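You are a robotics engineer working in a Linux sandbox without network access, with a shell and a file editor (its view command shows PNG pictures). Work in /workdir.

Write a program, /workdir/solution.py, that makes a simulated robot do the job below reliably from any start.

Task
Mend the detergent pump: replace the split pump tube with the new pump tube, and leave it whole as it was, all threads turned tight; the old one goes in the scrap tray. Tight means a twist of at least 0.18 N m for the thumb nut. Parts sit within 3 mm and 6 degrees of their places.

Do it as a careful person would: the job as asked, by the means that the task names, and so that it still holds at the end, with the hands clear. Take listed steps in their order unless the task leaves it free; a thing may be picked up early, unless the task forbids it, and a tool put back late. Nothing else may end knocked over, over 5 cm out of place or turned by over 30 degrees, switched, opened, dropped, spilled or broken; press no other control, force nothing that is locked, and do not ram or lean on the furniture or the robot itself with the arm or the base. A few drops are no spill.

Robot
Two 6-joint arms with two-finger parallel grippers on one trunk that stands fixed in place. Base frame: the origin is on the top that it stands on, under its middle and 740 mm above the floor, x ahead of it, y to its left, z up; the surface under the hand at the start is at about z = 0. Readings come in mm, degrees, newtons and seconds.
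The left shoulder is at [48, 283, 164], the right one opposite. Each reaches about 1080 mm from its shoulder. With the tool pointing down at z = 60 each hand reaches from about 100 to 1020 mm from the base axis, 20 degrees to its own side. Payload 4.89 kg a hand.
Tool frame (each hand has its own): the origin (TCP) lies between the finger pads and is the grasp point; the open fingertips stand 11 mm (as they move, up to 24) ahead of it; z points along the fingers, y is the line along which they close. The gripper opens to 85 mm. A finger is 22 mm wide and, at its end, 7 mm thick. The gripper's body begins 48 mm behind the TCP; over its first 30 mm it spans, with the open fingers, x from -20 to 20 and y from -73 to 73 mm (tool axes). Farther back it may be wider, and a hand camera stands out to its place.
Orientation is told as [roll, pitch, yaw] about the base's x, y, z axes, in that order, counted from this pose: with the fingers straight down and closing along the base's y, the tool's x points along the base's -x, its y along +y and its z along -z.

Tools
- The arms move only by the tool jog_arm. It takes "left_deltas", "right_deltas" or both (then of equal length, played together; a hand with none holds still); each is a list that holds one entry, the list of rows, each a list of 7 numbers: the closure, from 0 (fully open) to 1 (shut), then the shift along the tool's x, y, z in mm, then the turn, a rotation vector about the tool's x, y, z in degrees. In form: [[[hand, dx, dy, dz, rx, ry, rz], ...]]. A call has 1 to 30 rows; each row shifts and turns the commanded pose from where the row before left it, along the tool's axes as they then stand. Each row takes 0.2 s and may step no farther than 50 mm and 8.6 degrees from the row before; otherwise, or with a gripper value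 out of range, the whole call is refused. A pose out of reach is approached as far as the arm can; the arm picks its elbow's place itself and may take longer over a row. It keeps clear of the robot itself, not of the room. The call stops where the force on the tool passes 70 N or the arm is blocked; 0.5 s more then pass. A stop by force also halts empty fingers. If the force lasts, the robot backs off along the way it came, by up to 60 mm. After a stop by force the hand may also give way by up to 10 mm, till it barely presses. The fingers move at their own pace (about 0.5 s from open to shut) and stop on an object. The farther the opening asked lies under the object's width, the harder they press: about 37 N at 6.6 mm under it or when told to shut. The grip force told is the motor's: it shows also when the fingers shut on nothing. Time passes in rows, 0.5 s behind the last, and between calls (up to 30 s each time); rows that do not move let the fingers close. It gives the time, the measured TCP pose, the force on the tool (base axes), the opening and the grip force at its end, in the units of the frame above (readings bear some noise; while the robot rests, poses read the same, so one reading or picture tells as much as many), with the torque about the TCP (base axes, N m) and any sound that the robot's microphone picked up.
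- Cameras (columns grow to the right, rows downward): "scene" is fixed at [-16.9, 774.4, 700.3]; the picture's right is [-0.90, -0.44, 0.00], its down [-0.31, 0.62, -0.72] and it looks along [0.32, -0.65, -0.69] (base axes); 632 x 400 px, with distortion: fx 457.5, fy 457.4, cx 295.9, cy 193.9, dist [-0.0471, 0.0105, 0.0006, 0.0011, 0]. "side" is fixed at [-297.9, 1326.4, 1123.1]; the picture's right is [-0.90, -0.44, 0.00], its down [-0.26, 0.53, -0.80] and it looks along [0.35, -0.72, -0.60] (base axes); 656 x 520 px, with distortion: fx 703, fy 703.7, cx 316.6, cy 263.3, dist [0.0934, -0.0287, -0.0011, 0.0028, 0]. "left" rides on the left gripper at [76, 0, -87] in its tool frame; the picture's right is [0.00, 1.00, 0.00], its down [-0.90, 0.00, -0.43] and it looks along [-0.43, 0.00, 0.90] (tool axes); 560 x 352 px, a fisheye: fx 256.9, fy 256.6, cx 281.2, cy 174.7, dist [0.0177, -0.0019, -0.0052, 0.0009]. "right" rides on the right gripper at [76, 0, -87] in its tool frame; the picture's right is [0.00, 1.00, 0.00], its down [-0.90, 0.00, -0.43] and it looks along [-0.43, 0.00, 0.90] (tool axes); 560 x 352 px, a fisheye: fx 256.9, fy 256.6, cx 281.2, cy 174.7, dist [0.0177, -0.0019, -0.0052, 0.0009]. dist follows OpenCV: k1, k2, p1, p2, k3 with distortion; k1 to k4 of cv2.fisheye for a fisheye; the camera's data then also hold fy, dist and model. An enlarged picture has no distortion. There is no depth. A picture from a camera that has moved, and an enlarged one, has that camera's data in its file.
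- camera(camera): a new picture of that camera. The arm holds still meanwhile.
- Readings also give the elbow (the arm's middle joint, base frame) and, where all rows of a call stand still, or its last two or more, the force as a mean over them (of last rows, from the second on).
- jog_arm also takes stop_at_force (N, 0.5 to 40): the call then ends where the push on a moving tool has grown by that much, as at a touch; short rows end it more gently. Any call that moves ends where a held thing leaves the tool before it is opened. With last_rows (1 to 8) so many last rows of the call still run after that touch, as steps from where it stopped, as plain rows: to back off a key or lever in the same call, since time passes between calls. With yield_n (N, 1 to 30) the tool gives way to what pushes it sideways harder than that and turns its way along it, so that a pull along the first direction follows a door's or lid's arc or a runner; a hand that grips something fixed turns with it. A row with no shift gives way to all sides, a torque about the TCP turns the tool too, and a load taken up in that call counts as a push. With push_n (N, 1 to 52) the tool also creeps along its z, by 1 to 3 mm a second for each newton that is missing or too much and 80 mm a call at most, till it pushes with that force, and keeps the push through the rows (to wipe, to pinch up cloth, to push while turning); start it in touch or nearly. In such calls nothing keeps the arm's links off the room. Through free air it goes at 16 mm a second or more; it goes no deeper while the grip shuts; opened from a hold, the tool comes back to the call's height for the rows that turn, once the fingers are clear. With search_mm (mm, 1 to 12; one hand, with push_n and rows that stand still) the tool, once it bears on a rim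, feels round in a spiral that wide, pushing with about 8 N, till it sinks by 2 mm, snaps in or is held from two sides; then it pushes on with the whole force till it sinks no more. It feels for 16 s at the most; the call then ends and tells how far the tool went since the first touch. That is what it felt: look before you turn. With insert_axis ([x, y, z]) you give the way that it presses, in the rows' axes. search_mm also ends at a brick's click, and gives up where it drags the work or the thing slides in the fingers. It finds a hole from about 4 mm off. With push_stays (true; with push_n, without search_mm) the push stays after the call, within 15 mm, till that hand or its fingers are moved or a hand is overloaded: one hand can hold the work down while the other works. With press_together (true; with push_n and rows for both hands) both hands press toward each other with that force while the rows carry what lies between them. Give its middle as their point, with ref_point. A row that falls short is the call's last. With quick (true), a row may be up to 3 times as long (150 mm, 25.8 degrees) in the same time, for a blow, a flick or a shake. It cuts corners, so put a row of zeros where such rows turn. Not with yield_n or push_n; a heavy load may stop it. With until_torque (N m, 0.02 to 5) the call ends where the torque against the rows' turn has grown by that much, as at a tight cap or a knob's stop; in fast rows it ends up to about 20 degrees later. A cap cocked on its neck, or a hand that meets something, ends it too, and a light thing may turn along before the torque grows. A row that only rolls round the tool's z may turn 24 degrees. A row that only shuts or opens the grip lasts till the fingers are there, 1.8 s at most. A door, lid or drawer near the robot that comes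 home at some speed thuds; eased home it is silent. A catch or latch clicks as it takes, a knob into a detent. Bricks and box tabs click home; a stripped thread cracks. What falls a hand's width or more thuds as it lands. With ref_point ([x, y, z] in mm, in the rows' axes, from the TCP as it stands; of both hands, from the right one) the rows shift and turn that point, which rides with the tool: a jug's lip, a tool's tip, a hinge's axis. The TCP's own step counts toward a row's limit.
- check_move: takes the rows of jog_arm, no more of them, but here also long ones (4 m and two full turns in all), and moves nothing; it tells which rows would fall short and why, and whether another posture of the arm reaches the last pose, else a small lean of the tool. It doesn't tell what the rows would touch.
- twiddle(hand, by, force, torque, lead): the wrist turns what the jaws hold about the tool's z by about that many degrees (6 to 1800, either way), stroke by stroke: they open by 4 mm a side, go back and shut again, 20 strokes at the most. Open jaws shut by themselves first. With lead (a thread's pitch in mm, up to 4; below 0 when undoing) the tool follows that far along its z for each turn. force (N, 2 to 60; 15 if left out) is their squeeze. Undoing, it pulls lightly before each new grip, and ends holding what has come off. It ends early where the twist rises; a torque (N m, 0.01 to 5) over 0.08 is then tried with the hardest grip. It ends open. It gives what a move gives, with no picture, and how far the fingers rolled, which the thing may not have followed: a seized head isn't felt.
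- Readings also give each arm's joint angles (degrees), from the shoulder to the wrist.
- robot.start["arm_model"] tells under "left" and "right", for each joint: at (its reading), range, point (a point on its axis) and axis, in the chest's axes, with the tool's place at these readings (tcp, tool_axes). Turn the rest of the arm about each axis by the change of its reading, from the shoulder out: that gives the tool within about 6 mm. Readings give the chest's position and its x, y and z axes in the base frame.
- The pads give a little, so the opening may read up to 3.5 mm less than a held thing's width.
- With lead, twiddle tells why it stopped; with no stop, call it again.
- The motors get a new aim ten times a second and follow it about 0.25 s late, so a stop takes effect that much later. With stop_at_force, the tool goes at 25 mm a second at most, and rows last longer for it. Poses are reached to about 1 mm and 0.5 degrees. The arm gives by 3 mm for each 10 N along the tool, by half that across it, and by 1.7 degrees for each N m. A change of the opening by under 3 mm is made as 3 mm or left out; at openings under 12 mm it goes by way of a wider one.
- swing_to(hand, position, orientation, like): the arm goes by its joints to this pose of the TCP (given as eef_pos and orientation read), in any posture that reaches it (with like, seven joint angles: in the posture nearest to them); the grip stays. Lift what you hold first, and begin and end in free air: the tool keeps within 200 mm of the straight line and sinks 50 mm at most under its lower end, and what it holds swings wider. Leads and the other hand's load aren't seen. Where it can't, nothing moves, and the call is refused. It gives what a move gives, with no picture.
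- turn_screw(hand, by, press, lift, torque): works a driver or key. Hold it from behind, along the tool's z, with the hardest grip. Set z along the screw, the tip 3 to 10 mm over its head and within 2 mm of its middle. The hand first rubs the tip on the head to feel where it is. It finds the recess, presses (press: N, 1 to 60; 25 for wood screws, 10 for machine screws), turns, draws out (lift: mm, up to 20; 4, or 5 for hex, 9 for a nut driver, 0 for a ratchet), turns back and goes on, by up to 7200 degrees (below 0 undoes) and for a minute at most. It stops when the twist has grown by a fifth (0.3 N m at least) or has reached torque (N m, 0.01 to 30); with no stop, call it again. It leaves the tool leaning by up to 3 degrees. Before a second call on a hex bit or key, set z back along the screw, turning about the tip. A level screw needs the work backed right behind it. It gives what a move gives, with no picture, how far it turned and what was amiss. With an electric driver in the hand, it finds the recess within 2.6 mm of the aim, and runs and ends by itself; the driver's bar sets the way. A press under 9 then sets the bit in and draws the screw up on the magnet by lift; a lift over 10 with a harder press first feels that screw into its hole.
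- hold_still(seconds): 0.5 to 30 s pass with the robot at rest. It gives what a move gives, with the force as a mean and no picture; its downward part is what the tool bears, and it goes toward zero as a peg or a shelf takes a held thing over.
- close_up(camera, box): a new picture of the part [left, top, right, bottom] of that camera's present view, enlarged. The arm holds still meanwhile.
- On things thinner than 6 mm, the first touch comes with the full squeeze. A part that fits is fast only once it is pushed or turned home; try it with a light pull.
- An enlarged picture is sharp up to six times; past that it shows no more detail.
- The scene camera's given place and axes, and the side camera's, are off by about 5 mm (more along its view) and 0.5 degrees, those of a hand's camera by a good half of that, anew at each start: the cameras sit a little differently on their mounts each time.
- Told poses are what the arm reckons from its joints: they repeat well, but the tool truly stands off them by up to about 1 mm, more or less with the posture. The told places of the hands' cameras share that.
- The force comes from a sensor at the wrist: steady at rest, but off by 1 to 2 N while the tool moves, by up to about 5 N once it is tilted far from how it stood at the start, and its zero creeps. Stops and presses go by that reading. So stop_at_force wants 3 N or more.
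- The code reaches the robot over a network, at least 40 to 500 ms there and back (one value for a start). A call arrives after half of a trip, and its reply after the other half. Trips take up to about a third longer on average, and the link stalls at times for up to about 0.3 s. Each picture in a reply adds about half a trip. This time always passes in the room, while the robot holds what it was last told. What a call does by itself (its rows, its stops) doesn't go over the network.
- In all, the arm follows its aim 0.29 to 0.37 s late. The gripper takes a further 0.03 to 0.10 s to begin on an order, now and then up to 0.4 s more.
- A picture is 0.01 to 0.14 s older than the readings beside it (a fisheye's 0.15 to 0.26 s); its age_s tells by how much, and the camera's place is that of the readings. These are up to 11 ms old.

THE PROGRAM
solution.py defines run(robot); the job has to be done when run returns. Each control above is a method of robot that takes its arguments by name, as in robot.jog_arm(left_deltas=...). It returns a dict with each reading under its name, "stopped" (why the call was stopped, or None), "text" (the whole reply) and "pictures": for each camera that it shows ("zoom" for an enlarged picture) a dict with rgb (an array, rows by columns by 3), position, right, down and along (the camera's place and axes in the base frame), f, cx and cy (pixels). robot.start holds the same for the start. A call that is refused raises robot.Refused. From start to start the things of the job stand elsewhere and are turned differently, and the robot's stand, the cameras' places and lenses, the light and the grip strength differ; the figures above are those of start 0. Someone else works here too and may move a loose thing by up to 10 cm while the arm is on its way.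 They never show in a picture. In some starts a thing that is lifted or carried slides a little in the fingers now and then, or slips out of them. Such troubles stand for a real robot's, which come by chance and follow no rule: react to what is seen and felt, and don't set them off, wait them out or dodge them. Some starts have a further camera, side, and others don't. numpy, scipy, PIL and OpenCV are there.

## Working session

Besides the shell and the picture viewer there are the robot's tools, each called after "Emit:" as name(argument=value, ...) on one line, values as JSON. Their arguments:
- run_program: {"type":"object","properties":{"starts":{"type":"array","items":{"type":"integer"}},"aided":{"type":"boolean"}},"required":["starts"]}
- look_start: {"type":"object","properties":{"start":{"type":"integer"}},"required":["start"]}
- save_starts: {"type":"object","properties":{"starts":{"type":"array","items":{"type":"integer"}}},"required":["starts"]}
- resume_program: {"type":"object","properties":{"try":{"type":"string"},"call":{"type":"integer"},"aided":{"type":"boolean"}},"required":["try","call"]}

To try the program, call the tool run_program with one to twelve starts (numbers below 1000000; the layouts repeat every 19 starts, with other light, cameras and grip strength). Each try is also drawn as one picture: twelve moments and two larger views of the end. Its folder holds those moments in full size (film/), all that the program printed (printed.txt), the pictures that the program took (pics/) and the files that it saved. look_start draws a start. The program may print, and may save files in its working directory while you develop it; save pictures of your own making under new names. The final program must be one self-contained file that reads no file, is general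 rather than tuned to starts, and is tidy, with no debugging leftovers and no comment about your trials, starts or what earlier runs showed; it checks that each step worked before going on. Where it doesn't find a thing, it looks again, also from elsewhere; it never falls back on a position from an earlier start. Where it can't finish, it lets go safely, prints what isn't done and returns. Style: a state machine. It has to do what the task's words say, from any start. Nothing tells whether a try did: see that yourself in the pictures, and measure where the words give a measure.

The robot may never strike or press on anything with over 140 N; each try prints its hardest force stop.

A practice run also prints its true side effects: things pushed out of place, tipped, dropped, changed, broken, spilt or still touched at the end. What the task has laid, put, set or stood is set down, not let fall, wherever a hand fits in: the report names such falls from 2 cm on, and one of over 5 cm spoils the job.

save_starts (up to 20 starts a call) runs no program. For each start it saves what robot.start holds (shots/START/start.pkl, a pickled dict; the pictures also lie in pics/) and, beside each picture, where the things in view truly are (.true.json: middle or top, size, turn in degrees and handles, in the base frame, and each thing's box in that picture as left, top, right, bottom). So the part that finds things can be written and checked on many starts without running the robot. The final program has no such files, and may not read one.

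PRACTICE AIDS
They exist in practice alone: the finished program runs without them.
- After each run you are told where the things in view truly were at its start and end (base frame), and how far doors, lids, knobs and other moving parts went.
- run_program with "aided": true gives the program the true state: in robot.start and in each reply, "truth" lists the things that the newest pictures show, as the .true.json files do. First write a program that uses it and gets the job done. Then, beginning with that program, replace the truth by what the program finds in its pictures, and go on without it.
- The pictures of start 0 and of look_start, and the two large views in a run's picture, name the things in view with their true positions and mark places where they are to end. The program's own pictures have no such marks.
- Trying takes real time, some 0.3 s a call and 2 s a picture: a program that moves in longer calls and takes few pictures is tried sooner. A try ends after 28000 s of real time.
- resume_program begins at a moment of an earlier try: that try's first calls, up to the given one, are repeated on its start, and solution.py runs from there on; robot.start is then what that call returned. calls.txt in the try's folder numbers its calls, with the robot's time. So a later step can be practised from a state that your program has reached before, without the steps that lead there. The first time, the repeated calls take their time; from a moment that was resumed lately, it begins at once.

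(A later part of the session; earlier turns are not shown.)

```bash
cd /workdir && wc -l src/* && cat src/e_hand.py
```

```text
   69 src/a_geom.py
   88 src/b_models.py
  114 src/c_vision.py
   41 src/d_search.py
  165 src/e_hand.py
  535 src/f_job.py
 1012 total
# ---------------------------------------------------------------------- hand

TO_TOOL = np.array([-1.0, 1.0, -1.0])
FULL_OPENING = 85.0


class Mishap(Exception):
    """A step did not work."""


class OutOfReach(Mishap):
    """The arm went only as far as it could."""


class Hand:
    """One arm. Its pose has the origin at the TCP, z up along the fingers and the camera toward -x."""

    def __init__(self, robot, side):
        self.robot, self.side, self.reading = robot, side, robot.start
        self.model = robot.start["arm_model"][side]
        self.joints = np.add(self.model["point"], robot.start["chest position"])
        self.closure = 0.0
        self.mount = np.eye(4)
        self.sight = View(robot.start["pictures"][side], self.pose, FULL_OPENING, self.mount)

    def read(self, name):
        return self.reading[f"{self.side}_{name}"]

    @property
    def pose(self):
        return frame(self.read("eef_pos"), Rotation.from_euler("xyz", self.read("orientation"), degrees=True).as_matrix())

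    @property
    def height(self):
        return self.read("eef_pos")[2]

    @property
    def force(self):
        return np.array(self.read("wrist_force"))

    @property
    def opening(self):
        return self.read("grip_width")

    @property
    def holding(self):
        return self.opening > 6 and self.read("grip_force") > 3

    def reach(self, pose):
        """Level distance from the arm's column to the wrist."""
        return np.linalg.norm((apply(pose, 242 * UP) - self.joints[0])[:2])

    def heading(self, pose):
        """The yaw that the hand has there with its wrist in mid range."""
        x, y, _ = apply(pose, 242 * UP) - self.joints[0]
        return math.degrees(math.atan2(y, x) + math.asin(134 / max(134, math.hypot(x, y))))

    def roll(self, pose):
        """About where the wrist's last joint stands at that pose."""
        now = self.pose
        return wrap(self.read("joint angles")[6] + yaw_of(pose) - yaw_of(now) - self.heading(pose) + self.heading(now))

    def way(self, start, goal, step, swing):
        """Evenly spaced poses from start to goal, turning the way that keeps the wrist within its range."""
        origin, lean, yaw = start[:3, 3], lean_of(start), yaw_of(start)
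        shift, tip, spin = goal[:3, 3] - origin, lean_of(goal) - lean, yaw_of(goal) - yaw
        spin += 360 * round((self.roll(goal) - self.roll(start) - spin) / 360)
        count = math.ceil(max(np.linalg.norm(shift) / step, (abs(spin) + np.linalg.norm(tip)) / swing, 1))
        return [frame(origin + share * shift, turn(lean + share * tip) @ turn(UP * (yaw + share * spin)))
                for share in np.arange(1, count + 1) / count]

    def rows(self, goals, step, swing=8):
        rows, last = [], self.pose
        for goal in goals:
            for aim in self.way(last, goal, step, swing):
                change, last = inv(last) @ aim, aim
                shift, turning = TO_TOOL * change[:3, 3], TO_TOOL * turn_vector(change[:3, :3])
                rows.append(np.r_[self.closure, shift, turning].tolist())
        return rows

    def can_reach(self, *goals):
        rows = self.rows(goals, step=150, swing=30)
        return "fall short" not in self.robot.check_move(**{f"{self.side}_deltas": [rows]})["text"]

    def jog(self, rows, **options):
        """Plays the rows and gives the reason if they were stopped."""
        for first in range(0, len(rows), 30):
            self.reading = self.robot.jog_arm(**{f"{self.side}_deltas": [rows[first:first + 30]]}, **options)
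            if "out of reach" in self.reading["text"]:
                raise OutOfReach("the arm does not reach")
            if "held thing left" in self.reading["text"]:
                raise Mishap("it slipped out of the fingers")
            if self.reading["stopped"]:
                break
        return self.reading["stopped"]

    def rest(self, rows=1):
        return [[self.closure, 0, 0, 0, 0, 0, 0]] * rows

    def move(self, *goals, step=35):
        stopped = self.jog(self.rows(goals, step) + self.rest(2))
        if stopped:
            raise Mishap(stopped)

    def centre(self, goal):
        """Takes up the play of the joints till the hand is right above the goal."""
        for _ in range(6):
            error = (goal - self.pose)[:2, 3]
            if np.linalg.norm(error) < 0.4:
                break
            self.move(at(*(error - 0.25 * unit(error))) @ self.pose)

    def feel(self, height, force=6, step=4, aside=(0, 0)):
        """Goes gently up or down till it touches, and gives how far from that height the hand then is."""
        start = at(*aside) @ self.pose
        self.jog(self.rows([start, at(z=height - start[2, 3]) @ start], step), stop_at_force=force)
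        return abs(self.height - height)

    def grip(self, opening):
        self.closure = float(np.clip(1 - opening / FULL_OPENING, 0, 1))
        self.jog(self.rest())

    def twiddle(self, **options):
        self.reading = self.robot.twiddle(hand=self.side, **options)
        self.closure = 1.0 if self.read("grip_force") > 3 else 1 - self.opening / FULL_OPENING
        return self.reading["stopped"] or ""

    def holds_twist(self, twist):
        """Grips, turns clockwise in small steps and lets go; tells whether this twist was reached."""
        unloaded, opening, reached = self.read("moment")[2], self.opening, False
        self.grip(0)
        for _ in range(15):
            self.jog([[self.closure, 0, 0, 0, 0, 0, 2]])
            reached = self.read("moment")[2] - unloaded >= twist
            if reached:
                break
        self.grip(opening)
        return reached

    def look(self):
        return View(self.robot.camera(camera=self.side)["pictures"][self.side], self.pose, self.opening, self.mount)

    def look_closely(self, points):
        """An enlarged view that takes in these points."""
        pixels = np.column_stack(self.sight.pixels(apply(self.sight.fingers[1] @ inv(self.pose), points)))
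        size = np.array(self.sight.light.shape[1::-1])
        half = np.clip(np.ptp(pixels, axis=0).max() / 2, 47, size.min() / 2)
        middle = np.clip((pixels.min(axis=0) + pixels.max(axis=0)) / 2, half, size - half)
        reply = self.robot.close_up(camera=self.side, box=np.r_[middle - half, middle + half].astype(int).tolist())
        return View(reply["pictures"]["zoom"], self.pose, self.opening, self.mount)


def leaning(angle):
    """A turn about the line between the fingertips."""
    return at(z=-16, pitch=angle) @ at(z=16)


def hand_points(opening):
    """Points on the underside of the fingers, the gripper's body and the camera."""
    half = opening / 2
    corners = [(11, half, -23), (11, half + 8, -23), (14, half + 18, -8), (20, half + 28, 15), (20, 73, 48), (42, 42, 78)]
    return np.array([(x * i, y * j, z) for x, y, z in corners for i in (-1, 0, 1) for j in (-1, 1)]
                    + [(x, y, 68) for x in (-60, -100) for y in (-25, 0, 25)])
```

```bash
cd /workdir && cat src/f_job.py
```

```text
# ----------------------------------------------------------------------- job

TRAVEL_HEIGHT, SURVEY_HEIGHT = 155, 320
LOAD_OVER_PUMP, LOAD_OVER_BENCH = 132, 58
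FARTHEST = 435
WHOLE_BENCH = (300, 100), (220, 560)
BENCH, TRAY, SEAT = "on the bench", "in the scrap tray", "on the pump"
THREAD_LENGTH, THREAD_PITCH = 6.0, 1.0
TIGHT = 0.25

# Expected errors of a pose along and about its own axes (mm, degrees).
STANDING = (8, 8, 0.01, 0.01, 0.01, 8)
ANYHOW = (8, 8, 6, 10, 10, 8)
SEATED = (1.5, 1.5, 2, 2, 2, 4)
HELD = (1, 1, 4, 2, 2, 5)
MOUNT = (3, 3, 6, 0.3, 0.3, 0.3)


class Thing:
    """match is the share of its silhouette that has to be seen for it to count as found."""

    def __init__(self, name, shape, symmetry, match):
        self.name, self.shape, self.symmetry, self.match = name, shape, symmetry, match
        self.rim = np.vstack([prism.points + prism.fillet * prism.normals for prism in shape])
        self.middle = (self.rim.min(axis=0) + self.rim.max(axis=0)) / 2
        self.radius = np.linalg.norm(self.rim - self.middle, axis=1).max()
        self.height = max(prism.top for prism in shape)
        self.pose, self.place = None, BENCH

    def bounds(self, pose, margin):
        rim = self.rim + margin * unit(self.rim - self.middle)
        return apply(pose, np.vstack([rim, rim + self.height * UP]))


class Part(Thing):
    """seat is its pose on the pump, entry how far above that it first meets the pump, and
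    grasps are (hand pose, width between the fingers, dislike). Its place is None where it lies anyhow."""

    def __init__(self, name, shape, symmetry, match, seat, entry, grasps, place=SEAT):
        super().__init__(name, shape, symmetry, match)
        self.seat, self.entry, self.grasps, self.place = seat, entry, grasps, place
        self.threaded = shape is NUT_SHAPE


def tube(name, place):
    grasps = [(at(0, -56, 44, yaw), width, dislike)
              for yaw, width, dislike in ((0, 12, 0), (180, 12, 0), (90, 24, 150), (270, 24, 150))]
    return Part(name, TUBE_SHAPE, 360, 0.5, at(z=56.5), 33, grasps, place)


def nut(name, x):
    grasps = [(at(0, 0, 26.5, yaw), 26.3, 0) for yaw in range(0, 360, 30)]
    return Part(name, NUT_SHAPE, 1, 0.7, at(x, 0, 94), 11, grasps)


class Job:
    """A state machine: each state is a method that gives the next one, or None at the end."""

    def __init__(self, robot):
        self.robot = robot
        self.hand, self.idle_hand = Hand(robot, "left"), Hand(robot, "right")
        self.pump = Thing("pump", PUMP_SHAPE, 360, 0.55)
        self.tray = Thing("scrap tray", TRAY_SHAPE, 180, 0.6)
        self.old_tube, self.new_tube = tube("split tube", SEAT), tube("new tube", None)
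        rotor = Part("rotor", ROTOR_SHAPE, 90, 0.55, at(z=58), 19,
                     [(at(0, 0, 41.5, yaw), 18, 0) for yaw in range(0, 360, 45)])
        cover = Part("cover", COVER_SHAPE, 180, 0.55, at(z=89), 17,
                     [(at(0, 0, 30.5, yaw), 20, 0 if yaw % 180 == 90 else 200) for yaw in range(0, 360, 45)])
        nuts = [nut("first thumb nut", 52), nut("second thumb nut", -52)]
        self.parts = [self.old_tube, self.new_tube, rotor, cover, *nuts]
        self.steps = [*((part, BENCH) for part in (*nuts, cover, rotor)), (self.old_tube, TRAY),
                      *((part, SEAT) for part in (self.new_tube, rotor, cover, *nuts))]
        self.part, self.destination = self.steps[0]
        self.in_hand = self.taken_from = None
        self.bare = np.zeros(BENCH_CELLS.shape[:2], bool)
        self.retry, self.mishaps = self.get_bearings, 0

    def run(self):
        state = self.prepare
        while state:
            try:
                state = state()
            except (Mishap, self.robot.Refused) as mishap:
                print(f"Trouble in {state.__name__} ({self.part.name}): {mishap}")
                self.mishaps += 1
                state = None if state == self.withdraw else self.recover if self.mishaps < 8 else self.withdraw
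        for part, destination in self.steps:
            print(f"Not done: putting the {part.name} {destination}.")

    # States

    def prepare(self):
        """Swings the right forearm up out of the way and raises the left hand."""
        idle = self.idle_hand
        elbow, axis = idle.joints[3], np.array(idle.model["axis"][3])
        idle.move(frame(elbow, turn(-45 * axis)) @ at(*-elbow) @ idle.pose)
        x, y, z = self.hand.pose[:3, 3]
        self.hand.move(at(x - 30, y, max(z, SURVEY_HEIGHT + 20)), at(400, y, SURVEY_HEIGHT + 10))
        return self.get_bearings

    def get_bearings(self):
        """Finds the pump, the tray, the new tube and the bare bench."""
        views = self.survey(*WHOLE_BENCH)
        for thing in (self.pump, self.tray, self.new_tube):
            found = self.candidates(thing, views, *WHOLE_BENCH)
            if not found:
                raise Mishap(f"the {thing.name} is not to be seen")
            self.note(thing, found[0])
        self.map_bench(views)
        return self.calibrate

    def calibrate(self):
        """Measures how the camera sits on the hand, from views all round the pump."""
        pump, hand, views = self.pump, self.hand, []
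        for yaw, z in ((0, 200), (-120, 200), (-120, 145), (0, 145), (120, 145), (120, 200)):
            x, y, _ = apply(pump.pose, pump.middle)
            hand.move(at(x, y, z, hand.heading(pump.pose) + yaw) @ at(15))
            views.append(hand.look_closely(pump.bounds(pump.pose, 10)))
            hand.mount[:] = np.eye(4)
            if len(views) == 1:
                guesses = [pump.pose @ at(*pump.middle, quarter) @ at(*-pump.middle) for quarter in (0, 90, 180, 270)]
                self.note(pump, best_first(fit(pump.shape, guess, views, ANYHOW, (), FAR) for guess in guesses)[0])
            self.note(pump, fit(pump.shape, pump.pose, views, STANDING, self.solids(pump), FAR, MOUNT)[0])
            if fit(pump.shape, pump.pose, views[-1:], FIXED, self.solids(pump), NEAR)[1] < pump.match:
                hand.mount[:] = np.eye(4)
                raise Mishap("the pump is not where it seemed to be")
        self.retry, self.mishaps = self.find, 0
        return self.find

    def find(self):
        self.hand.closure = 0.0
        if self.part.place == SEAT or self.mishaps:
            self.locate(self.pump)
        if self.destination == TRAY and self.mishaps > 2 and self.lies_in_tray(self.part):
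            return self.advance
        if self.part.place != SEAT:
            self.locate(self.part)
        return self.take

    def take(self):
        part, hand = self.part, self.hand
        grasp, width = self.choose_grasp()
        hand.closure = 1 - (width + 16) / FULL_OPENING
        self.approach(at(z=40) @ part.pose @ grasp)
        if not self.still_there(self.pump if part.place == SEAT else part):
            raise Mishap("it has moved")
        goal = part.pose @ grasp
        hand.centre(goal)
        if hand.feel(goal[2, 3]) > 5:
            raise Mishap("the fingers met something")
        hand.grip(0)
        if abs(hand.opening - width) > 3.5:
            raise Mishap("it is not between the fingers")
        self.taken_from = part.pose
        self.in_hand = at(y=-(inv(hand.pose) @ goal)[1, 3]) @ inv(hand.pose) @ part.pose
        screwed_on = part.threaded and self.over_seat(part) and part.pose[2, 3] < part.seat[2, 3] + THREAD_LENGTH - 1
        return self.unscrew if screwed_on else self.lift

    def unscrew(self):
        for _ in range(7):
            if "come off" in self.hand.twiddle(by=-1800, lead=-THREAD_PITCH, force=20, torque=2 * TIGHT):
                self.hand.grip(0)
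                return self.lift
        self.release()
        raise Mishap("it does not come off its stud")

    def lift(self):
        part, hand = self.part, self.hand
        height, unloaded, part.place = hand.height, hand.force, None
        risen = any(hand.feel(height + part.entry + 5, force=9) < 4 for _ in range(4))
        if not risen or (unloaded - hand.force)[2] > 4.5:
            self.check_hold()
            hand.feel(height, force=12)
            self.release()
            part.place = SEAT if self.over_seat(part) else None
            raise Mishap("it does not come free")
        return self.carry

    def carry(self):
        self.rise()
        self.measure_hold()
        if self.destination == BENCH or tilt_of(self.in_hand) > 15:
            return self.set_aside
        return self.discard if self.destination == TRAY else self.insert

    def set_aside(self):
        self.set_down(self.choose_spot(), BENCH)
        return self.advance if self.destination == BENCH else self.find

    def discard(self):
        self.approach(at(z=34) @ self.tray_spot() @ inv(self.in_hand))
        if not self.still_there(self.tray):
            self.locate(self.tray)
        self.set_down(self.tray_spot(), TRAY)
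        return self.check_tray

    def check_tray(self):
        self.hand.closure = 0.0
        if not self.lies_in_tray(self.part):
            raise Mishap("it is not in the tray")
        return self.advance

    def insert(self):
        part = self.part
        self.travel(self.seating_pose())
        if not self.still_there(self.pump):
            self.locate(self.pump)
        self.measure_hold()
        goal = self.seating_pose()
        self.approach(at(z=part.entry + 14) @ goal)
        self.push_home(at(z=THREAD_LENGTH * part.threaded) @ goal)
        self.release()
        part.place = SEAT
        return self.tighten if part.threaded else self.check_seat

    def tighten(self):
        part, hand = self.part, self.hand
        self.locate(self.pump)
        home = at(*part.pose[:3, 3], hand.heading(part.pose)) @ at(z=27.5)
        self.approach(at(z=30) @ home)
        hand.centre(home)
        if hand.feel(home[2, 3] + THREAD_LENGTH) < 4:
            for _ in range(6):
                if hand.twiddle(by=1800, lead=THREAD_PITCH, force=20, torque=TIGHT + 0.03) and hand.holds_twist(TIGHT):
                    self.rise()
                    return self.check_seat
                if hand.height < home[2, 3] - 1:
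                    hand.feel(home[2, 3] + 1)
        part.place = None
        raise Mishap("it does not turn tight")

    def check_seat(self):
        self.hand.closure = 0.0
        views = self.locate(self.pump) + self.views_of(self.pump, self.pump.pose, (-100, 100))
        if not self.is_seated(self.part, views):
            self.part.place = None
            raise Mishap("it does not sit in its place")
        return self.advance

    def advance(self):
        self.steps.pop(0)
        self.mishaps = 0
        if self.steps:
            self.part, self.destination = self.steps[0]
        return self.find if self.steps else self.review

    def review(self):
        """Makes sure that the split tube is still in the tray."""
        self.part, self.destination = self.old_tube, TRAY
        self.steps.append((self.part, self.destination))
        if not self.lies_in_tray(self.part):
            return self.find
        self.steps.pop()
        return self.withdraw

    def recover(self):
        """Backs away and begins the step again. A part still held is tried once more or set aside for a new grasp."""
        hand = self.hand
        if self.in_hand is not None and not hand.holding:
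            lost = hand.pose @ self.in_hand
            self.part.pose = self.taken_from if apart(lost, self.taken_from) < 20 else levelled(lost)
            self.part.place = self.in_hand = None
        if self.in_hand is None:
            hand.grip(hand.opening + 8)
        with suppress(OutOfReach):
            hand.feel(min(hand.height + 35, SURVEY_HEIGHT), force=12)
            self.rise()
        if self.in_hand is None:
            return self.retry
        if self.mishaps % 2:
            return self.carry
        self.map_bench(self.survey(*WHOLE_BENCH))
        return self.set_aside

    def withdraw(self):
        """Sets down whatever is still held and takes the hand clear."""
        hand = self.hand
        self.rise()
        if self.in_hand is not None and hand.holding:
            try:
                self.set_down(self.choose_spot(), BENCH)
            except Mishap:
                self.set_down(self.taken_from, None)
        hand.closure = 0.0
        self.travel(at(350, 100, SURVEY_HEIGHT))
        return None

    # Seeing

    def things(self, but=None):
        if self.in_hand is not None:
            self.part.pose = self.hand.pose @ self.in_hand
        return [thing for thing in (self.pump, self.tray, *self.parts) if thing.pose is not None and thing is not but]

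    def solids(self, but=None):
        return [(thing.shape, thing.pose) for thing in self.things(but) if thing is not self.tray]

    def note(self, thing, pose):
        thing.pose = pose if isinstance(thing, Part) else levelled(pose)
        for part in self.parts:
            if part.place == SEAT:
                part.pose = self.pump.pose @ part.seat

    def survey(self, centre, span):
        """Three views of a stretch of the bench from high up, and from elsewhere after each mishap."""
        views = []
        x, y = np.clip(centre[0] + span[0] - 120, 300, 400) - 10 * self.mishaps, centre[1] + 20 - 10 * self.mishaps
        for aside in (0.5, 0, -0.45):
            with suppress(OutOfReach):
                self.travel(at(x, np.clip(y + aside * span[1], -260, 520), SURVEY_HEIGHT, pitch=22))
            views.append(self.hand.look())
        return views

    def map_bench(self, views):
        for view in views:
            shown, bare = bare_bench(view, self.solids())
            self.bare[shown] = bare[shown]

    def candidates(self, thing, views, centre, span, heights=(0,)):
        """Poses at which the views agree on seeing the thing, the likeliest first."""
        fits = [fit(thing.shape, guess, views, ANYHOW, self.solids(thing), ROUGH)
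                for z in heights for guess in search(thing.shape, views, (*centre, z), span, thing.symmetry)]
        return best_first(fitted for fitted in fits if fitted[1] > thing.match / 2 and self.has_room(thing, fitted[0]))

    def has_room(self, thing, pose):
        """Whether the thing could be there without lying inside another."""
        solids = self.solids(thing) if isinstance(thing, Part) else []
        return np.mean(gaps(apply(pose, thing.rim + 6 * UP), solids) < 1) < 0.4

    def viewpoint(self, thing, pose, aside):
        """A pose above the thing; near the arm's column the hand has to lean in from outside."""
        x, y, z = apply(pose, thing.middle + thing.height * UP)
        above = at(min(x, FARTHEST - 25), y, z + 45 + 0.7 * thing.radius)
        if self.hand.reach(above) < 250:
            x, y, _ = above[:3, 3] - self.hand.joints[0]
            return above @ at(yaw=math.degrees(math.atan2(y, x))) @ at(45, aside, pitch=22)
        return above @ at(yaw=self.hand.heading(above) + aside) @ at(0.3 * thing.radius)

    def views_of(self, thing, pose, asides):
        views = []
        for aside in asides:
            with suppress(OutOfReach):
                self.travel(self.viewpoint(thing, pose, aside))
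            views.append(self.hand.look_closely(thing.bounds(pose, 12)))
        return views

    def inspect(self, thing, guess, freedom):
        """Goes to look at the thing where it is thought to be; gives the views if it is there."""
        views = self.views_of(thing, guess, (0,) if freedom is STANDING else (-35, 35))
        pose, match = fit(thing.shape, guess, views, freedom, self.solids(thing), FAR)
        if match < thing.match or not self.has_room(thing, pose):
            return None
        self.note(thing, pose)
        return views

    def locate(self, thing):
        """Measures where the thing is: at its last place, else round there, else anywhere on the bench."""
        close_views = self.inspect(thing, thing.pose, STANDING if thing.place else ANYHOW)
        if close_views:
            return close_views
        heights = (0,)
        if isinstance(thing, Part):
            thing.place, heights = None, (0, 56, 75, 94)
        for area in ((apply(thing.pose, thing.middle)[:2], (160, 160)), WHOLE_BENCH):
            views = self.survey(*area)
            for guess in self.candidates(thing, views, *area, heights)[:3]:
                twist = yaw_of(thing.pose) - yaw_of(guess)
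                close_views = self.inspect(thing, guess @ at(yaw=twist - wrap(twist, thing.symmetry)), ANYHOW)
                if close_views:
                    self.map_bench(views)
                    return close_views
        raise Mishap(f"the {thing.name} is not to be seen")

    def still_there(self, thing):
        """Measures the thing's place anew from where the hand is."""
        view = self.hand.look_closely(thing.bounds(thing.pose, 8))
        pose, match = fit(thing.shape, thing.pose, [view], STANDING, self.solids(thing), FAR)
        if match < 0.8 * thing.match:
            return False
        self.note(thing, pose)
        return True

    def check_hold(self):
        if not self.hand.holding:
            raise Mishap("it slipped out of the fingers")

    def measure_hold(self):
        """Measures how the part lies in the fingers; it may have slid down or swung between them."""
        part, hand = self.part, self.hand
        self.check_hold()
        view = hand.look_closely(part.bounds(hand.pose @ self.in_hand, 10))
        fits = [fit(part.shape, hand.pose @ leaning(swing) @ self.in_hand, [view], HELD, (), FAR)
                for swing in (0, -10, 10, -20, 20)]
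        pose, match = max(fits, key=lambda fitted: fitted[1] + 0.15 * (fitted is fits[0]))
        if match > 0.8 * part.match:
            self.in_hand = inv(hand.pose) @ pose

    def over_seat(self, part):
        return apart(part.pose, self.pump.pose @ part.seat) < 4

    def is_seated(self, part, views):
        pose, match = fit(part.shape, part.pose, views, SEATED, self.solids(part), NEAR)
        error = inv(part.pose) @ pose
        return (match > 0.7 * part.match and np.linalg.norm(error[:3, 3]) < 3
                and tilt_of(error) < 3 and abs(yaw_of(error)) < 5)

    def lies_in_tray(self, part):
        self.locate(self.tray)
        self.locate(part)
        x, y, _ = apply(inv(self.tray.pose), part.bounds(part.pose, 0)).T
        return TRAY_SHAPE[0].plan(x, y).max() < 0

    # Moving

    def lifted(self, pose):
        """The pose, raised clear of the things on the bench. A load goes high only near the pump."""
        if self.in_hand is None:
            return at(z=max(0, TRAVEL_HEIGHT - pose[2, 3])) @ pose
        x, y, z = apply(inv(self.pump.pose) @ pose @ self.in_hand, self.part.rim).T
        height = np.interp(PUMP_SHAPE[0].plan(x, y).min(), (15, 90), (LOAD_OVER_PUMP, LOAD_OVER_BENCH))
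        return at(z=max(0, height - z.min())) @ pose

    def rise(self):
        self.hand.move(self.lifted(self.hand.pose))

    def travel(self, goal):
        """Up and across, to the goal or to a clear height above it."""
        start = self.hand.pose
        self.hand.move(*map(self.lifted, [start, *self.hand.way(start, goal, step=34, swing=7.5)]))

    def approach(self, goal):
        """Up, across and gently down."""
        self.travel(goal)
        if self.hand.height > goal[2, 3] + 4 and self.hand.feel(goal[2, 3], force=8, step=5) > 4:
            raise Mishap("something is in the way")

    def can_approach(self, goal):
        return self.hand.can_reach(self.lifted(self.hand.pose), self.lifted(goal), at(z=-8) @ goal)

    def clearance(self, goal, opening):
        """How near the hand comes to other things, or to what stands at the back, on its way down to the goal."""
        points = apply(goal, hand_points(opening))
        solids = [*self.solids(self.part), (self.tray.shape, self.tray.pose)]
        return min(gaps(points, solids).min(), (FARTHEST + 0.3 * points[:, 2] - points[:, 0]).min())

    def choose_grasp(self):
        """The hand's pose on the part, and the width there. It leans only where it cannot reach upright."""
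        part, hand = self.part, self.hand
        options = []
        for upright, width, dislike in part.grasps:
            for lean in (0, 33, 45):
                grasp = upright @ leaning(lean)
                goal = part.pose @ grasp
                rolls = [abs(hand.roll(goal))]
                if self.destination == SEAT and not part.threaded and not lean:
                    rolls.append(abs(hand.roll(self.pump.pose @ part.seat @ grasp)))
                crowding = max(0, 6 - self.clearance(goal, width + 16))
                if max(rolls) < 160 and hand.reach(goal) > 255:
                    options.append((max(rolls) + (15 * lean or dislike) + 100 * crowding, grasp, width))
        for _, grasp, width in sorted(options, key=lambda option: option[0]):
            if self.can_approach(part.pose @ grasp):
                return grasp, width
        raise Mishap("no grasp is in reach")

    def choose_spot(self):
        """A pose for the held part on bare bench near the pump."""
        part, hand = self.part, self.hand
        cells, free = BENCH_CELLS[..., :2], np.uint8(self.bare)
        for thing in self.things(but=part):
            outline = (thing.bounds(thing.pose, 30 if thing is self.pump else 0)[:, :2] - cells[0, 0]) / CELL
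            cv2.fillConvexPoly(free, cv2.convexHull(np.int32(outline[:, ::-1])), 0)
        need = max(part.radius + 3, 42)
        room = cv2.distanceTransform(free, cv2.DIST_L2, 5) * CELL - need
        reach, from_idle_arm, from_pump = (np.linalg.norm(cells - point[:2], axis=2) for point in
                                           (hand.joints[0], self.idle_hand.joints[0], self.pump.pose[:3, 3]))
        cost = from_pump - 4 * np.minimum(room, 10) + 300 * ((reach > 720) | (from_idle_arm < 380))
        cost[(room < 0) | (reach < 290 + np.linalg.norm(part.middle))] = np.inf
        cost[(cells[..., 0] < 75 + need) | (cells[..., 0] > FARTHEST - part.radius)] = np.inf
        while np.isfinite(cost.min()):
            x, y = cells[np.unravel_index(cost.argmin(), cost.shape)]
            goals = [at(x, y, 0, yaw) @ at(*-part.middle) @ inv(self.in_hand) for yaw in range(0, 360, 15)]
            goal = min(goals, key=lambda goal: abs(hand.roll(goal)) + 20 * max(0, 20 - self.clearance(goal, 45)))
            if self.clearance(goal, 45) > 8 and self.can_approach(goal):
                return goal @ self.in_hand
            cost[np.linalg.norm(cells - (x, y), axis=2) < 30] = np.inf
        raise Mishap("there is no room on the bench")

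    def tray_spot(self):
        spots = [self.tray.pose @ at(z=4, yaw=yaw) @ at(*-self.part.middle) for yaw in (0, 180)]
        return min(spots, key=lambda spot: abs(self.hand.roll(spot @ inv(self.in_hand))))

    def seating_pose(self):
        """The hand's pose that puts the held part into its seat; a nut may be turned any way."""
        seat = self.pump.pose @ self.part.seat
        if self.part.threaded:
            seat = at(*seat[:3, 3], self.hand.heading(seat) + yaw_of(self.in_hand))
        return seat @ inv(self.in_hand)

    def set_down(self, spot, place):
        part, goal = self.part, spot @ inv(self.in_hand)
        self.approach(at(z=30) @ goal)
        short = self.hand.feel(goal[2, 3] - 8, force=4, step=3)
        self.check_hold()
        if short > 22:
            raise Mishap("something lies under it")
        self.release()
        part.pose, part.place = levelled(part.pose, spot[2, 3]), place

    def push_home(self, goal):
        """Lowers the held part into its seat. It gives way to chamfers, and lifts to try beside where it is stopped."""
        hand = self.hand
        height, depth, unloaded = hand.height, goal[2, 3] - 6, hand.force
        for x, y in ((0, 0), (1.2, 0), (-1.2, 0), (0, 1.2), (0, -1.2)):
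            hand.centre(at(x, y) @ goal)
            hand.feel(depth, force=5, step=2.5)
            for _ in range(3):
                self.check_hold()
                short = hand.feel(depth, force=9, step=2, aside=0.2 * (hand.force - unloaded)[:2])
                if short < 1.5:
                    raise Mishap("nothing bears it")
                if short < 9:
                    return
            if not any(hand.feel(height, force=12) < 4 for _ in range(3)):
                break
        raise Mishap("it does not go home")

    def release(self):
        hand = self.hand
        self.part.pose, self.in_hand = hand.pose @ self.in_hand, None
        hand.grip(hand.opening + 14)
        self.rise()


def run(robot):
    Job(robot).run()
```

```bash
cd /workdir && cat src/a_geom.py src/b_models.py src/c_vision.py src/d_search.py; cat build.py; cat hooks.py; cat lg.sh; python3 build.py; ls runs | tail -5
```

```text
import math
from contextlib import suppress

import cv2
import numpy as np
from scipy.ndimage import gaussian_filter1d
from scipy.spatial.transform import Rotation


# ------------------------------------------------------------------ geometry

UP = np.array([0.0, 0.0, 1.0])
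inv = np.linalg.inv


def turn(vector):
    return Rotation.from_rotvec(vector, degrees=True).as_matrix()


def turn_vector(rotation):
    return Rotation.from_matrix(rotation).as_rotvec(degrees=True)


def frame(origin, rotation):
    pose = np.eye(4)
    pose[:3, :3], pose[:3, 3] = rotation, origin
    return pose


def at(x=0.0, y=0.0, z=0.0, yaw=0.0, pitch=0.0):
    return frame((x, y, z), turn(UP * yaw) @ turn((0, pitch, 0)))


def apply(pose, points):
    return points @ pose[:3, :3].T + pose[:3, 3]


def unit(vectors):
    return vectors / np.maximum(np.linalg.norm(vectors, axis=-1, keepdims=True), 1e-9)


def wrap(angle, period=360):
    return (angle + period / 2) % period - period / 2


def lean_of(pose):
    """The turn about a level axis that takes the vertical to the pose's z."""
    axis = np.cross(UP, pose[:3, 2])
    return unit(axis) * math.degrees(math.atan2(np.linalg.norm(axis), pose[2, 2]))


def tilt_of(pose):
    return np.linalg.norm(lean_of(pose))


def yaw_of(pose):
    upright = turn(-lean_of(pose)) @ pose[:3, :3]
    return math.degrees(math.atan2(upright[1, 0], upright[0, 0]))


def levelled(pose, z=0.0):
    return at(*pose[:2, 3], z, yaw_of(pose))


def apart(first, second):
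    """Level distance between two poses."""
    return np.linalg.norm(first[:2, 3] - second[:2, 3])


# -------------------------------------------------------------------- shapes

# Weights on log RGB; each rises by 1 or more from the background into such a surface.
WHITE = np.array([2.0, 2.0, 2.0])
DARK = -WHITE
RED = np.array([5.0, -2.5, -2.5])
TEAL = np.array([-7.0, 7.0, 0.0])
GLASS = np.array([-16.0, 8.0, 8.0])
RUBBER = np.array([-4.0, 20.0, -16.0])


def box(x, y, width, depth, corner=0.0):
    """Signed distance to a rounded rectangle."""
    def distance(px, py):
        dx, dy = abs(px - x) - width / 2 + corner, abs(py - y) - depth / 2 + corner
        return np.hypot(np.maximum(dx, 0), np.maximum(dy, 0)) + np.minimum(np.maximum(dx, dy), 0) - corner
    return distance


def disc(x, y, radius):
    return box(x, y, 2 * radius, 2 * radius, radius)


def horseshoe(radius, width, legs):
    """Signed distance to a half ring about the origin whose legs run toward -y."""
    return lambda px, py: np.maximum(abs(np.hypot(px, np.maximum(py, 0)) - radius) - width / 2, -legs - py)


class Prism:
    """An upright solid over a plan. Without a colour it only hides what lies behind it."""

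    def __init__(self, plan, foot, top, colour=None, fillet=0.0, spacing=2.0):
        self.plan, self.foot, self.top, self.colour, self.fillet = plan, foot, top, colour, fillet
        if colour is not None:
            x, y = np.mgrid[-110.3:110:spacing, -110.3:110:spacing].reshape(2, -1)
            depth = -plan(x, y)
            x, y, depth = (values[(depth > 0) & (depth <= spacing)] for values in (x, y, depth))
            slope = [plan(x + 0.01, y) + depth, plan(x, y + 0.01) + depth, 0 * x]
            self.normals = unit(np.column_stack(slope))
            self.points = np.column_stack([x, y, 0 * x]) + self.normals * (depth - fillet)[:, None]

    def outline(self, eye):
        """Points of the silhouette seen from eye, and its outward normals there."""
        facing = np.sum((eye - self.points) * self.normals, axis=1) > self.fillet
        points = self.points + np.outer(np.where(facing, self.foot + self.fillet, self.top - self.fillet), UP)
        normals = unit(np.cross(np.cross(UP, self.normals), eye - points - self.fillet * self.normals))
        return points + self.fillet * normals, normals

    def hides(self, points, eye):
        rise = (np.linspace(self.foot + self.fillet, self.top - self.fillet, 5)[:, None] - points[:, 2])
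        share = rise / (eye[2] - points[:, 2])
        x, y = (points[:, i] + share * (eye[i] - points[:, i]) for i in (0, 1))
        return np.any((share > 0.005) & (self.plan(x, y) < 0), axis=0)


def gaps(points, solids):
    """How far each point is from lying in or under one of these (shape, pose)."""
    distances = [np.full(len(points), np.inf)]
    for shape, pose in solids:
        x, y, z = apply(inv(pose), points).T
        distances += [np.maximum(prism.plan(x, y), z - prism.top) for prism in shape]
    return np.min(distances, axis=0)


def finger_shape(opening):
    tip = -np.interp(opening, (26, 40, 85), (24, 22.7, 11))
    return [prism for side in (-1, 1) for prism in (
        Prism(box(0, side * (opening / 2 + 4), 25, 10), tip - 1, tip + 40),
        Prism(box(0, side * (opening / 2 + 14), 30, 18), tip + 6, tip + 45),
        Prism(box(0, side * (opening / 4 + 38), 42, 60), 24, 60))]


PUMP_SHAPE = [Prism(box(0, -15, 134, 130, 3), 0, 56, DARK, 2, spacing=3),
              Prism(horseshoe(37.8, 7, 32), 56, 89, WHITE),
              *(Prism(disc(x, 0, 9), 56, 89, WHITE) for x in (-52, 52)),
              *(Prism(box(x, -56, 4.6, 19), 56, 71, WHITE) for x in (-43, 43))]
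TUBE_SHAPE = [Prism(horseshoe(28, 9.4, 56), 2.1, 11.5, RUBBER, 4.7),
              Prism(box(0, -56, 79.6, 14, 1), 0, 14, DARK, 1, spacing=1.5),
              Prism(box(0, -56, 24, 12, 2), 14, 35.5, DARK, 1.5)]
ROTOR_SHAPE = [Prism(box(0, 0, 60, 16, 1.5), 13, 16, RED, 1, spacing=1.5),
               Prism(box(0, 0, 16, 60, 1.5), 13, 16, RED, 1, spacing=1.5),
               Prism(disc(0, 0, 9), 16, 29, RED, 1, spacing=1.5)]
COVER_SHAPE = [Prism(box(0, 0, 127.6, 83.6), 0, 5, GLASS, spacing=3),
               Prism(disc(0, 0, 10), 5, 21, TEAL, 0.8, spacing=1)]
NUT_SHAPE = [Prism(disc(0, 0, 13.1), 0, 15.5, DARK, 0.5, spacing=1)]
TRAY_SHAPE = [Prism(box(0, 0, 150, 190, 14), 20, 30, RED, spacing=5)]


# -------------------------------------------------------------------- vision

FIXED = (1e-6,) * 6

# How far edges are sought in each round of a fit (mm).
ROUGH = (10, 10, 7, 7, 5)
FAR = (8, 6, 6, 4, 3, 2, 1.5, 1.5)
NEAR = (3, 2, 1.5, 1.5)


class View:
    """A picture from the hand camera. mount is the shared correction to the camera's told place."""

    def __init__(self, picture, hand, opening, mount):
        self.picture, self.mount = picture, mount
        self.fingers = (finger_shape(opening), hand)
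        self.told = frame(picture["position"], np.column_stack([picture[k] for k in ("right", "down", "along")]))
        self.light = np.log(cv2.GaussianBlur(np.float32(picture["rgb"]), (0, 0), 0.8) + 25)

    @property
    def camera(self):
        return self.told @ self.mount

    def pixels(self, points):
        x, y, z = np.moveaxis(apply(inv(self.camera), points), -1, 0)
        lens, scale = self.picture, 1 / np.maximum(z, 1)
        if lens.get("model") == "fisheye":
            radius = np.hypot(x, y) + 1e-9
            angle = np.arctan2(radius, z)
            scale = np.where(angle < 1.05, angle * np.polyval([*lens["dist"][::-1], 1], angle ** 2), 9) / radius
        return lens["cx"] + lens["f"] * x * scale, lens["cy"] + lens.get("fy", lens["f"]) * y * scale

    def sample(self, points):
        """Log RGB at a two-dimensional array of points; NaN outside the picture."""
        u, v = (np.float32(np.clip(values, -9, 9999)) for values in self.pixels(points))
        return cv2.remap(self.light, u, v, cv2.INTER_LINEAR, borderValue=(np.nan,) * 3)

    def hidden(self, points, solids, clear=GLASS):
        hidden = np.zeros(len(points), bool)
        for shape, pose in [self.fingers, *solids]:
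            local, eye = apply(inv(pose), points), apply(inv(pose), self.camera[:3, 3])
            for prism in shape:
                if prism.colour is not clear:
                    hidden |= prism.hides(local, eye)
        return hidden

    def outline(self, shape, pose, others=()):
        """The shape's silhouette as far as it shows here: points, outward normals and colours."""
        eye = apply(inv(pose), self.camera[:3, 3])
        prisms = [prism for prism in shape if prism.colour is not None]
        points, normals = (np.vstack(column) for column in zip(*(prism.outline(eye) for prism in prisms)))
        colours = np.vstack([np.tile(prism.colour, (len(prism.points), 1)) for prism in prisms])
        points, normals = apply(pose, points), normals @ pose[:3, :3].T
        shown = np.isfinite(self.sample(points[None])[0, :, 0])
        shown &= ~self.hidden(points + normals, [(shape, pose), *others])
        return points[shown], normals[shown], colours[shown]

    def edges(self, points, normals, colours, reach):
        """How far along each normal, within reach, the colour ends, and by what contrast."""
        steps = np.linspace(-1.5, 1.5, 61) * reach
        profiles = np.einsum("ijk,ik->ij", self.sample(points[:, None] + normals[:, None] * steps[:, None]), colours)
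        falls = np.nan_to_num(-gaussian_filter1d(profiles, 3, order=1, mode="nearest")) * 12
        best = np.argmax(falls * np.exp(-0.5 * (steps / reach) ** 2), axis=1).clip(2, 58)
        rows, around = np.arange(len(points))[:, None], best[:, None] + np.arange(-2, 3)
        best += np.argmax(falls[rows, around], axis=1) - 2
        return steps[best], falls[rows[:, 0], best]


def equations(view, shape, pose, others, reach):
    """Edge offsets with their weights, and how small motions of the thing and of the camera change them."""
    points, normals, colours = view.outline(shape, pose, others)
    if not len(points):
        return np.zeros((0, 12)), np.zeros(0), np.zeros(0)
    reach = max(reach, 3 * np.linalg.norm(points[0] - view.camera[:3, 3]) / view.picture["f"])
    offsets, contrast = view.edges(points, normals, colours, reach)

    def motion(about):
        lever = np.radians(np.cross(points - about[:3, 3], normals))
        return np.hstack([normals @ about[:3, :3], lever @ about[:3, :3]])
    return np.hstack([motion(pose), -motion(view.camera)]) / reach, offsets / reach, np.clip(2 * contrast - 1, 0, 1)


def nudge(pose, motion):
    return pose @ frame(motion[:3], turn(motion[3:]))


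def fit(shape, pose, views, freedom, others, reaches, mount_freedom=FIXED):
    """Pulls the shape's silhouette onto the pictures' edges.

    freedom is the expected error of the pose along and about its own axes; with mount_freedom
    the camera's mount is refined too. Gives the pose and the share of the silhouette that matches.
    """
    stiffness, moved = 1 / np.r_[freedom, mount_freedom] ** 2, np.zeros(12)
    for reach in reaches:
        parts = [equations(view, shape, pose, others, reach) for view in views]
        slopes, offsets, trust = (np.concatenate(column) for column in zip(*parts))
        if len(offsets) < 12:
            return pose, 0.0
        step = np.zeros(12)
        for tolerance in (1, 0.6, 0.4, 0.4):
            weights = trust / (1 + ((offsets - slopes @ step) / tolerance) ** 2) ** 2 * 150 * len(views) / len(offsets)
            step = np.linalg.solve((slopes.T * weights) @ slopes + np.diag(stiffness),
                                   slopes.T @ (weights * offsets) - stiffness * moved)
        moved += step
        pose = nudge(pose, step[:6])
        views[0].mount[:] = nudge(views[0].mount, step[6:])
    enough = 0.4 * sum(len(prism.points) for prism in shape)
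    return pose, np.sum(trust * (abs(offsets - slopes @ step) < 0.5)) / max(len(offsets), enough)


def best_first(fits):
    return [pose for pose, _ in sorted(fits, key=lambda fitted: -fitted[1])]


CELL = 2.5
BENCH_CELLS = np.moveaxis(np.mgrid[0:600:CELL, -560:760:CELL, 0:1], 0, -1)[:, :, 0]


def search(shape, views, centre, span, symmetry, count=4):
    """The likeliest level poses of a shape within span of the centre, with its foot at that height."""
    margin = 48
    half = np.int32(np.array(span) / CELL)
    rows, columns = 2 * half
    x, y = half + margin
    cells = np.moveaxis(np.mgrid[-x:x, -y:y, 0:1], 0, -1)[:, :, 0] * CELL + centre
    yaws = np.arange(0, symmetry, 6)
    scores = np.zeros((len(yaws), rows, columns), np.float32)
    nearest = np.argmin([np.linalg.norm(cells - view.camera[:3, 3], axis=2) for view in views], axis=0)
    for prism in shape:
        level = cells + (prism.top - prism.fillet) * UP
        plane = np.float32(np.choose(nearest, [view.sample(level) @ prism.colour for view in views]))
        picks = np.linspace(0, len(prism.points) - 1, min(40, len(prism.points) // 3)).astype(int)
        pairs = np.stack([prism.points[picks] + (prism.fillet + side) * prism.normals[picks] for side in (-3, 4)], 1)
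        for score, yaw in zip(scores, yaws):
            for (i, j, _), (k, m, _) in np.rint(pairs @ turn(UP * yaw).T / CELL).astype(int) + margin:
                contrast = plane[i:i + rows, j:j + columns] - plane[k:k + rows, m:m + columns]
                score += np.fmin(np.fmax(contrast, -0.5), 1.5)
    best, poses = scores.max(axis=0), []
    for _ in range(count):
        i, j = np.unravel_index(best.argmax(), best.shape)
        poses.append(at(*cells[i + margin, j + margin], yaws[scores[:, i, j].argmax()]))
        cv2.circle(best, (int(j), int(i)), 6, -1e9, -1)
    return poses


def bare_bench(view, solids):
    """The cells of the bench that the view shows, and those that are grey and without sharp edges."""
    fine, coarse = (cv2.GaussianBlur(view.sample(BENCH_CELLS), (0, 0), blur) for blur in (0.8, 1.6))
    detail = abs(fine - coarse).max(axis=2)
    shown = np.isfinite(detail) & (unit(view.camera[:3, 3] - BENCH_CELLS)[..., 2] > 0.75)
    hidden = np.zeros(shown.shape, np.uint8)
    hidden[shown] = view.hidden(BENCH_CELLS[shown], solids, clear=False)
    return shown & (cv2.dilate(hidden, np.ones((9, 9))) == 0), (detail < 0.03) & (np.ptp(coarse, axis=2) < 0.4)


import glob,sys,re
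s=''.join(open(f).read() for f in sorted(glob.glob('/workdir/src/[a-y]_*.py')))
import ast,builtins,symtable
t=ast.parse(s); N=list(ast.walk(t))
known={n.name for n in N if isinstance(n,ast.FunctionDef)}|{n.attr for n in N if isinstance(n,ast.Attribute) and isinstance(n.ctx,ast.Store)}
used={n.attr for n in N if isinstance(n,ast.Attribute) and isinstance(n.ctx,ast.Load)}|{n.id for n in N if isinstance(n,ast.Name) and isinstance(n.ctx,ast.Load)}
for n in N:
    if isinstance(n,ast.Attribute) and ast.unparse(n.value).split('.')[-1] in ('self','hand','part','thing','pump','tray','view','prism','idle') and n.attr not in known: print('UNKNOWN ATTR',n.attr,n.lineno)
G={}; exec(s,G)
def walk(tb):
    for y in tb.get_symbols():
        if y.is_global() and y.get_name() not in G and not hasattr(builtins,y.get_name()): print('UNKNOWN NAME',y.get_name(),tb.get_name())
    for c in tb.get_children(): walk(c)
walk(symtable.symtable(s,'s','exec'))
for f in N:
    if isinstance(f,ast.FunctionDef):
        L=[n for n in ast.walk(f) if isinstance(n,ast.Name)]
        u=({n.id for n in L if isinstance(n.ctx,ast.Store)}|{a.arg for a in f.args.args})-{n.id for n in L if isinstance(n.ctx,ast.Load)}-{'_','self'}
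        if u: print('UNUSED LOCAL',f.name,u)
u=(known|set(G))-used-{'__init__','__builtins__','__doc__'}
if u: print('UNUSED',u)
print('longest line',max(map(len,s.splitlines())))
if 'final' not in sys.argv:
    st=re.findall(r'    def (\w+)\(self\):',s[s.index('# States'):s.index('# Seeing')])
    s+=open('/workdir/hooks.py').read().replace('STATES',repr(st))
    for f in sys.argv[1:]: s+='\n'+open(f).read()
compile(s,'s','exec'); open('/workdir/solution.py','w').write(s); print(len(s.splitlines()),'lines')


# ---- development hooks
import pickle as _pk, builtins as _b, time as _t
_S={'t0':0,'n':0,'truth':None,'job':None}
np.set_printoptions(precision=1,suppress=True,linewidth=200)
def _log(*a):
    with open('log.txt','a') as f: _b.print(*a,file=f)
def print(*a): _log('PRINT',*a); _b.print(*a)
def _sp(P): return None if P is None else np.r_[P[:3,3],yaw_of(P),lean_of(P)[:2]]
_NAMES={id(PUMP_SHAPE):'pump body',id(TUBE_SHAPE):'tube',id(ROTOR_SHAPE):'pump rotor',id(COVER_SHAPE):'pump cover',id(NUT_SHAPE):'thumb nut',id(TRAY_SHAPE):'scrap tray'}
def _tp(t):
    dy={'pump body':15,'new pump tube':23.5,'split pump tube':23.5}.get(t['name'],0)
    return at(*t['centre'],t['yaw'])@at(0,dy,-t['size'][2]/2)
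class _Spy:
    def __init__(s,r): s._r=r; s.start=r.start; s.Refused=r.Refused
    def __getattr__(s,name):
        def call(**kw):
            _S['n']+=1
            r=getattr(s._r,name)(**kw)
            if r.get('truth'): _S['truth']=r['truth']
            o={k:v for k,v in kw.items() if 'deltas' not in k}
            if 'left_eef_pos' in r:
                x={k:v for k,v in r.items() if not k.startswith(('head','left_','right_','chest','text','pictures','time','stopped','truth','left joints','right joints'))}
                _log('  #%d'%_S['n'],name,o or '','t',r['time'],r['left_eef_pos'],r['left_orientation'],'F',r['left_wrist_force'],'M',r['left_moment'],'w',r['left_grip_width'],r['left_grip_force'],'J6',r['left_joint angles'][6],'STOP '+r['stopped'] if r['stopped'] else '',x or '')
            elif name=='check_move':
                if 'short' in r['text']: _log('  #%d'%_S['n'],r['text'][:150])
            else:
                j=_S['job']; p=dict(list(r['pictures'].values())[0])
                if name=='close_up' and 'truth' in s.start:
                    _S['n']+=1; _S['truth']=s._r.check_move(left_deltas=[[[j.hand.closure,0,0,0,0,0,0]]]).get('truth')
                p.update(hand=j.hand.pose,w=j.hand.opening,truth=_S['truth'],mount=j.hand.mount.copy(),in_hand=j.in_hand,poses={t.name:t.pose for t in j.things()},part=j.steps[0][0].name if j.steps else None)
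                p['rgb']=cv2.imencode('.png',p['rgb'])[1]
                list(r['pictures'].values())[0]['n']=_S['n']
                _pk.dump(p,open('p%03d.pkl'%_S['n'],'wb')); _log('  #%d'%_S['n'],name,o)
            return r
        return call
_fit=fit
def fit(shape,pose,views,freedom,*a,**k):
    P,q=_fit(shape,pose,views,freedom,*a,**k)
    nm=_NAMES.get(id(shape),'?'); ts=[t for t in _S['truth'] or [] if nm in t['name']]; e=''
    if ts:
        t=min(ts,key=lambda t:np.linalg.norm((_tp(t)-P)[:3,3])); e='ERR %s tilt %s'%(np.r_[(P-_tp(t))[:3,3],wrap(yaw_of(P)-t['yaw'])],t['tilt'])
    kind=[n for n,v in globals().items() if v is freedom]
    _log(' FIT',nm,kind[0] if kind else '',[v.picture.get('n') for v in views],'q %.2f'%q,_sp(P),'moved',_sp(inv(pose)@P),e)
    return P,q
def _wrap(name):
    f=getattr(Job,name)
    def g(self):
        _log('STATE',name,self.steps[0][0].name if self.steps else '','real %.0f'%(_t.time()-_S['t0'])); return f(self)
    g.__name__=name; setattr(Job,name,g)
for _n in STATES: _wrap(_n)
def run(robot):
    _S['t0']=_t.time(); _S['job']=Job(_Spy(robot))
    try: _S['job'].run()
    except Exception:
        import traceback; _log(traceback.format_exc()); raise
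    _log('END mount',_S['job'].hand.mount[:3,3])
sed -e 's/  */ /g' -e "s/'head pan, tilt': \[[^]]*\],\? \?//" -e 's/{}//' -e 's/jog_arm //' -e "s/'stop_at_force': /saf/" -e 's/stopped in row \([0-9]*\) (left hand)/r\1/' -e 's/, /,/g' -e 's/; the commanded pose.*//' 
UNUSED LOCAL search {'score'}
longest line 122
1070 lines
020_start6
020_start7
020_start8
020_start9
021_start3
```

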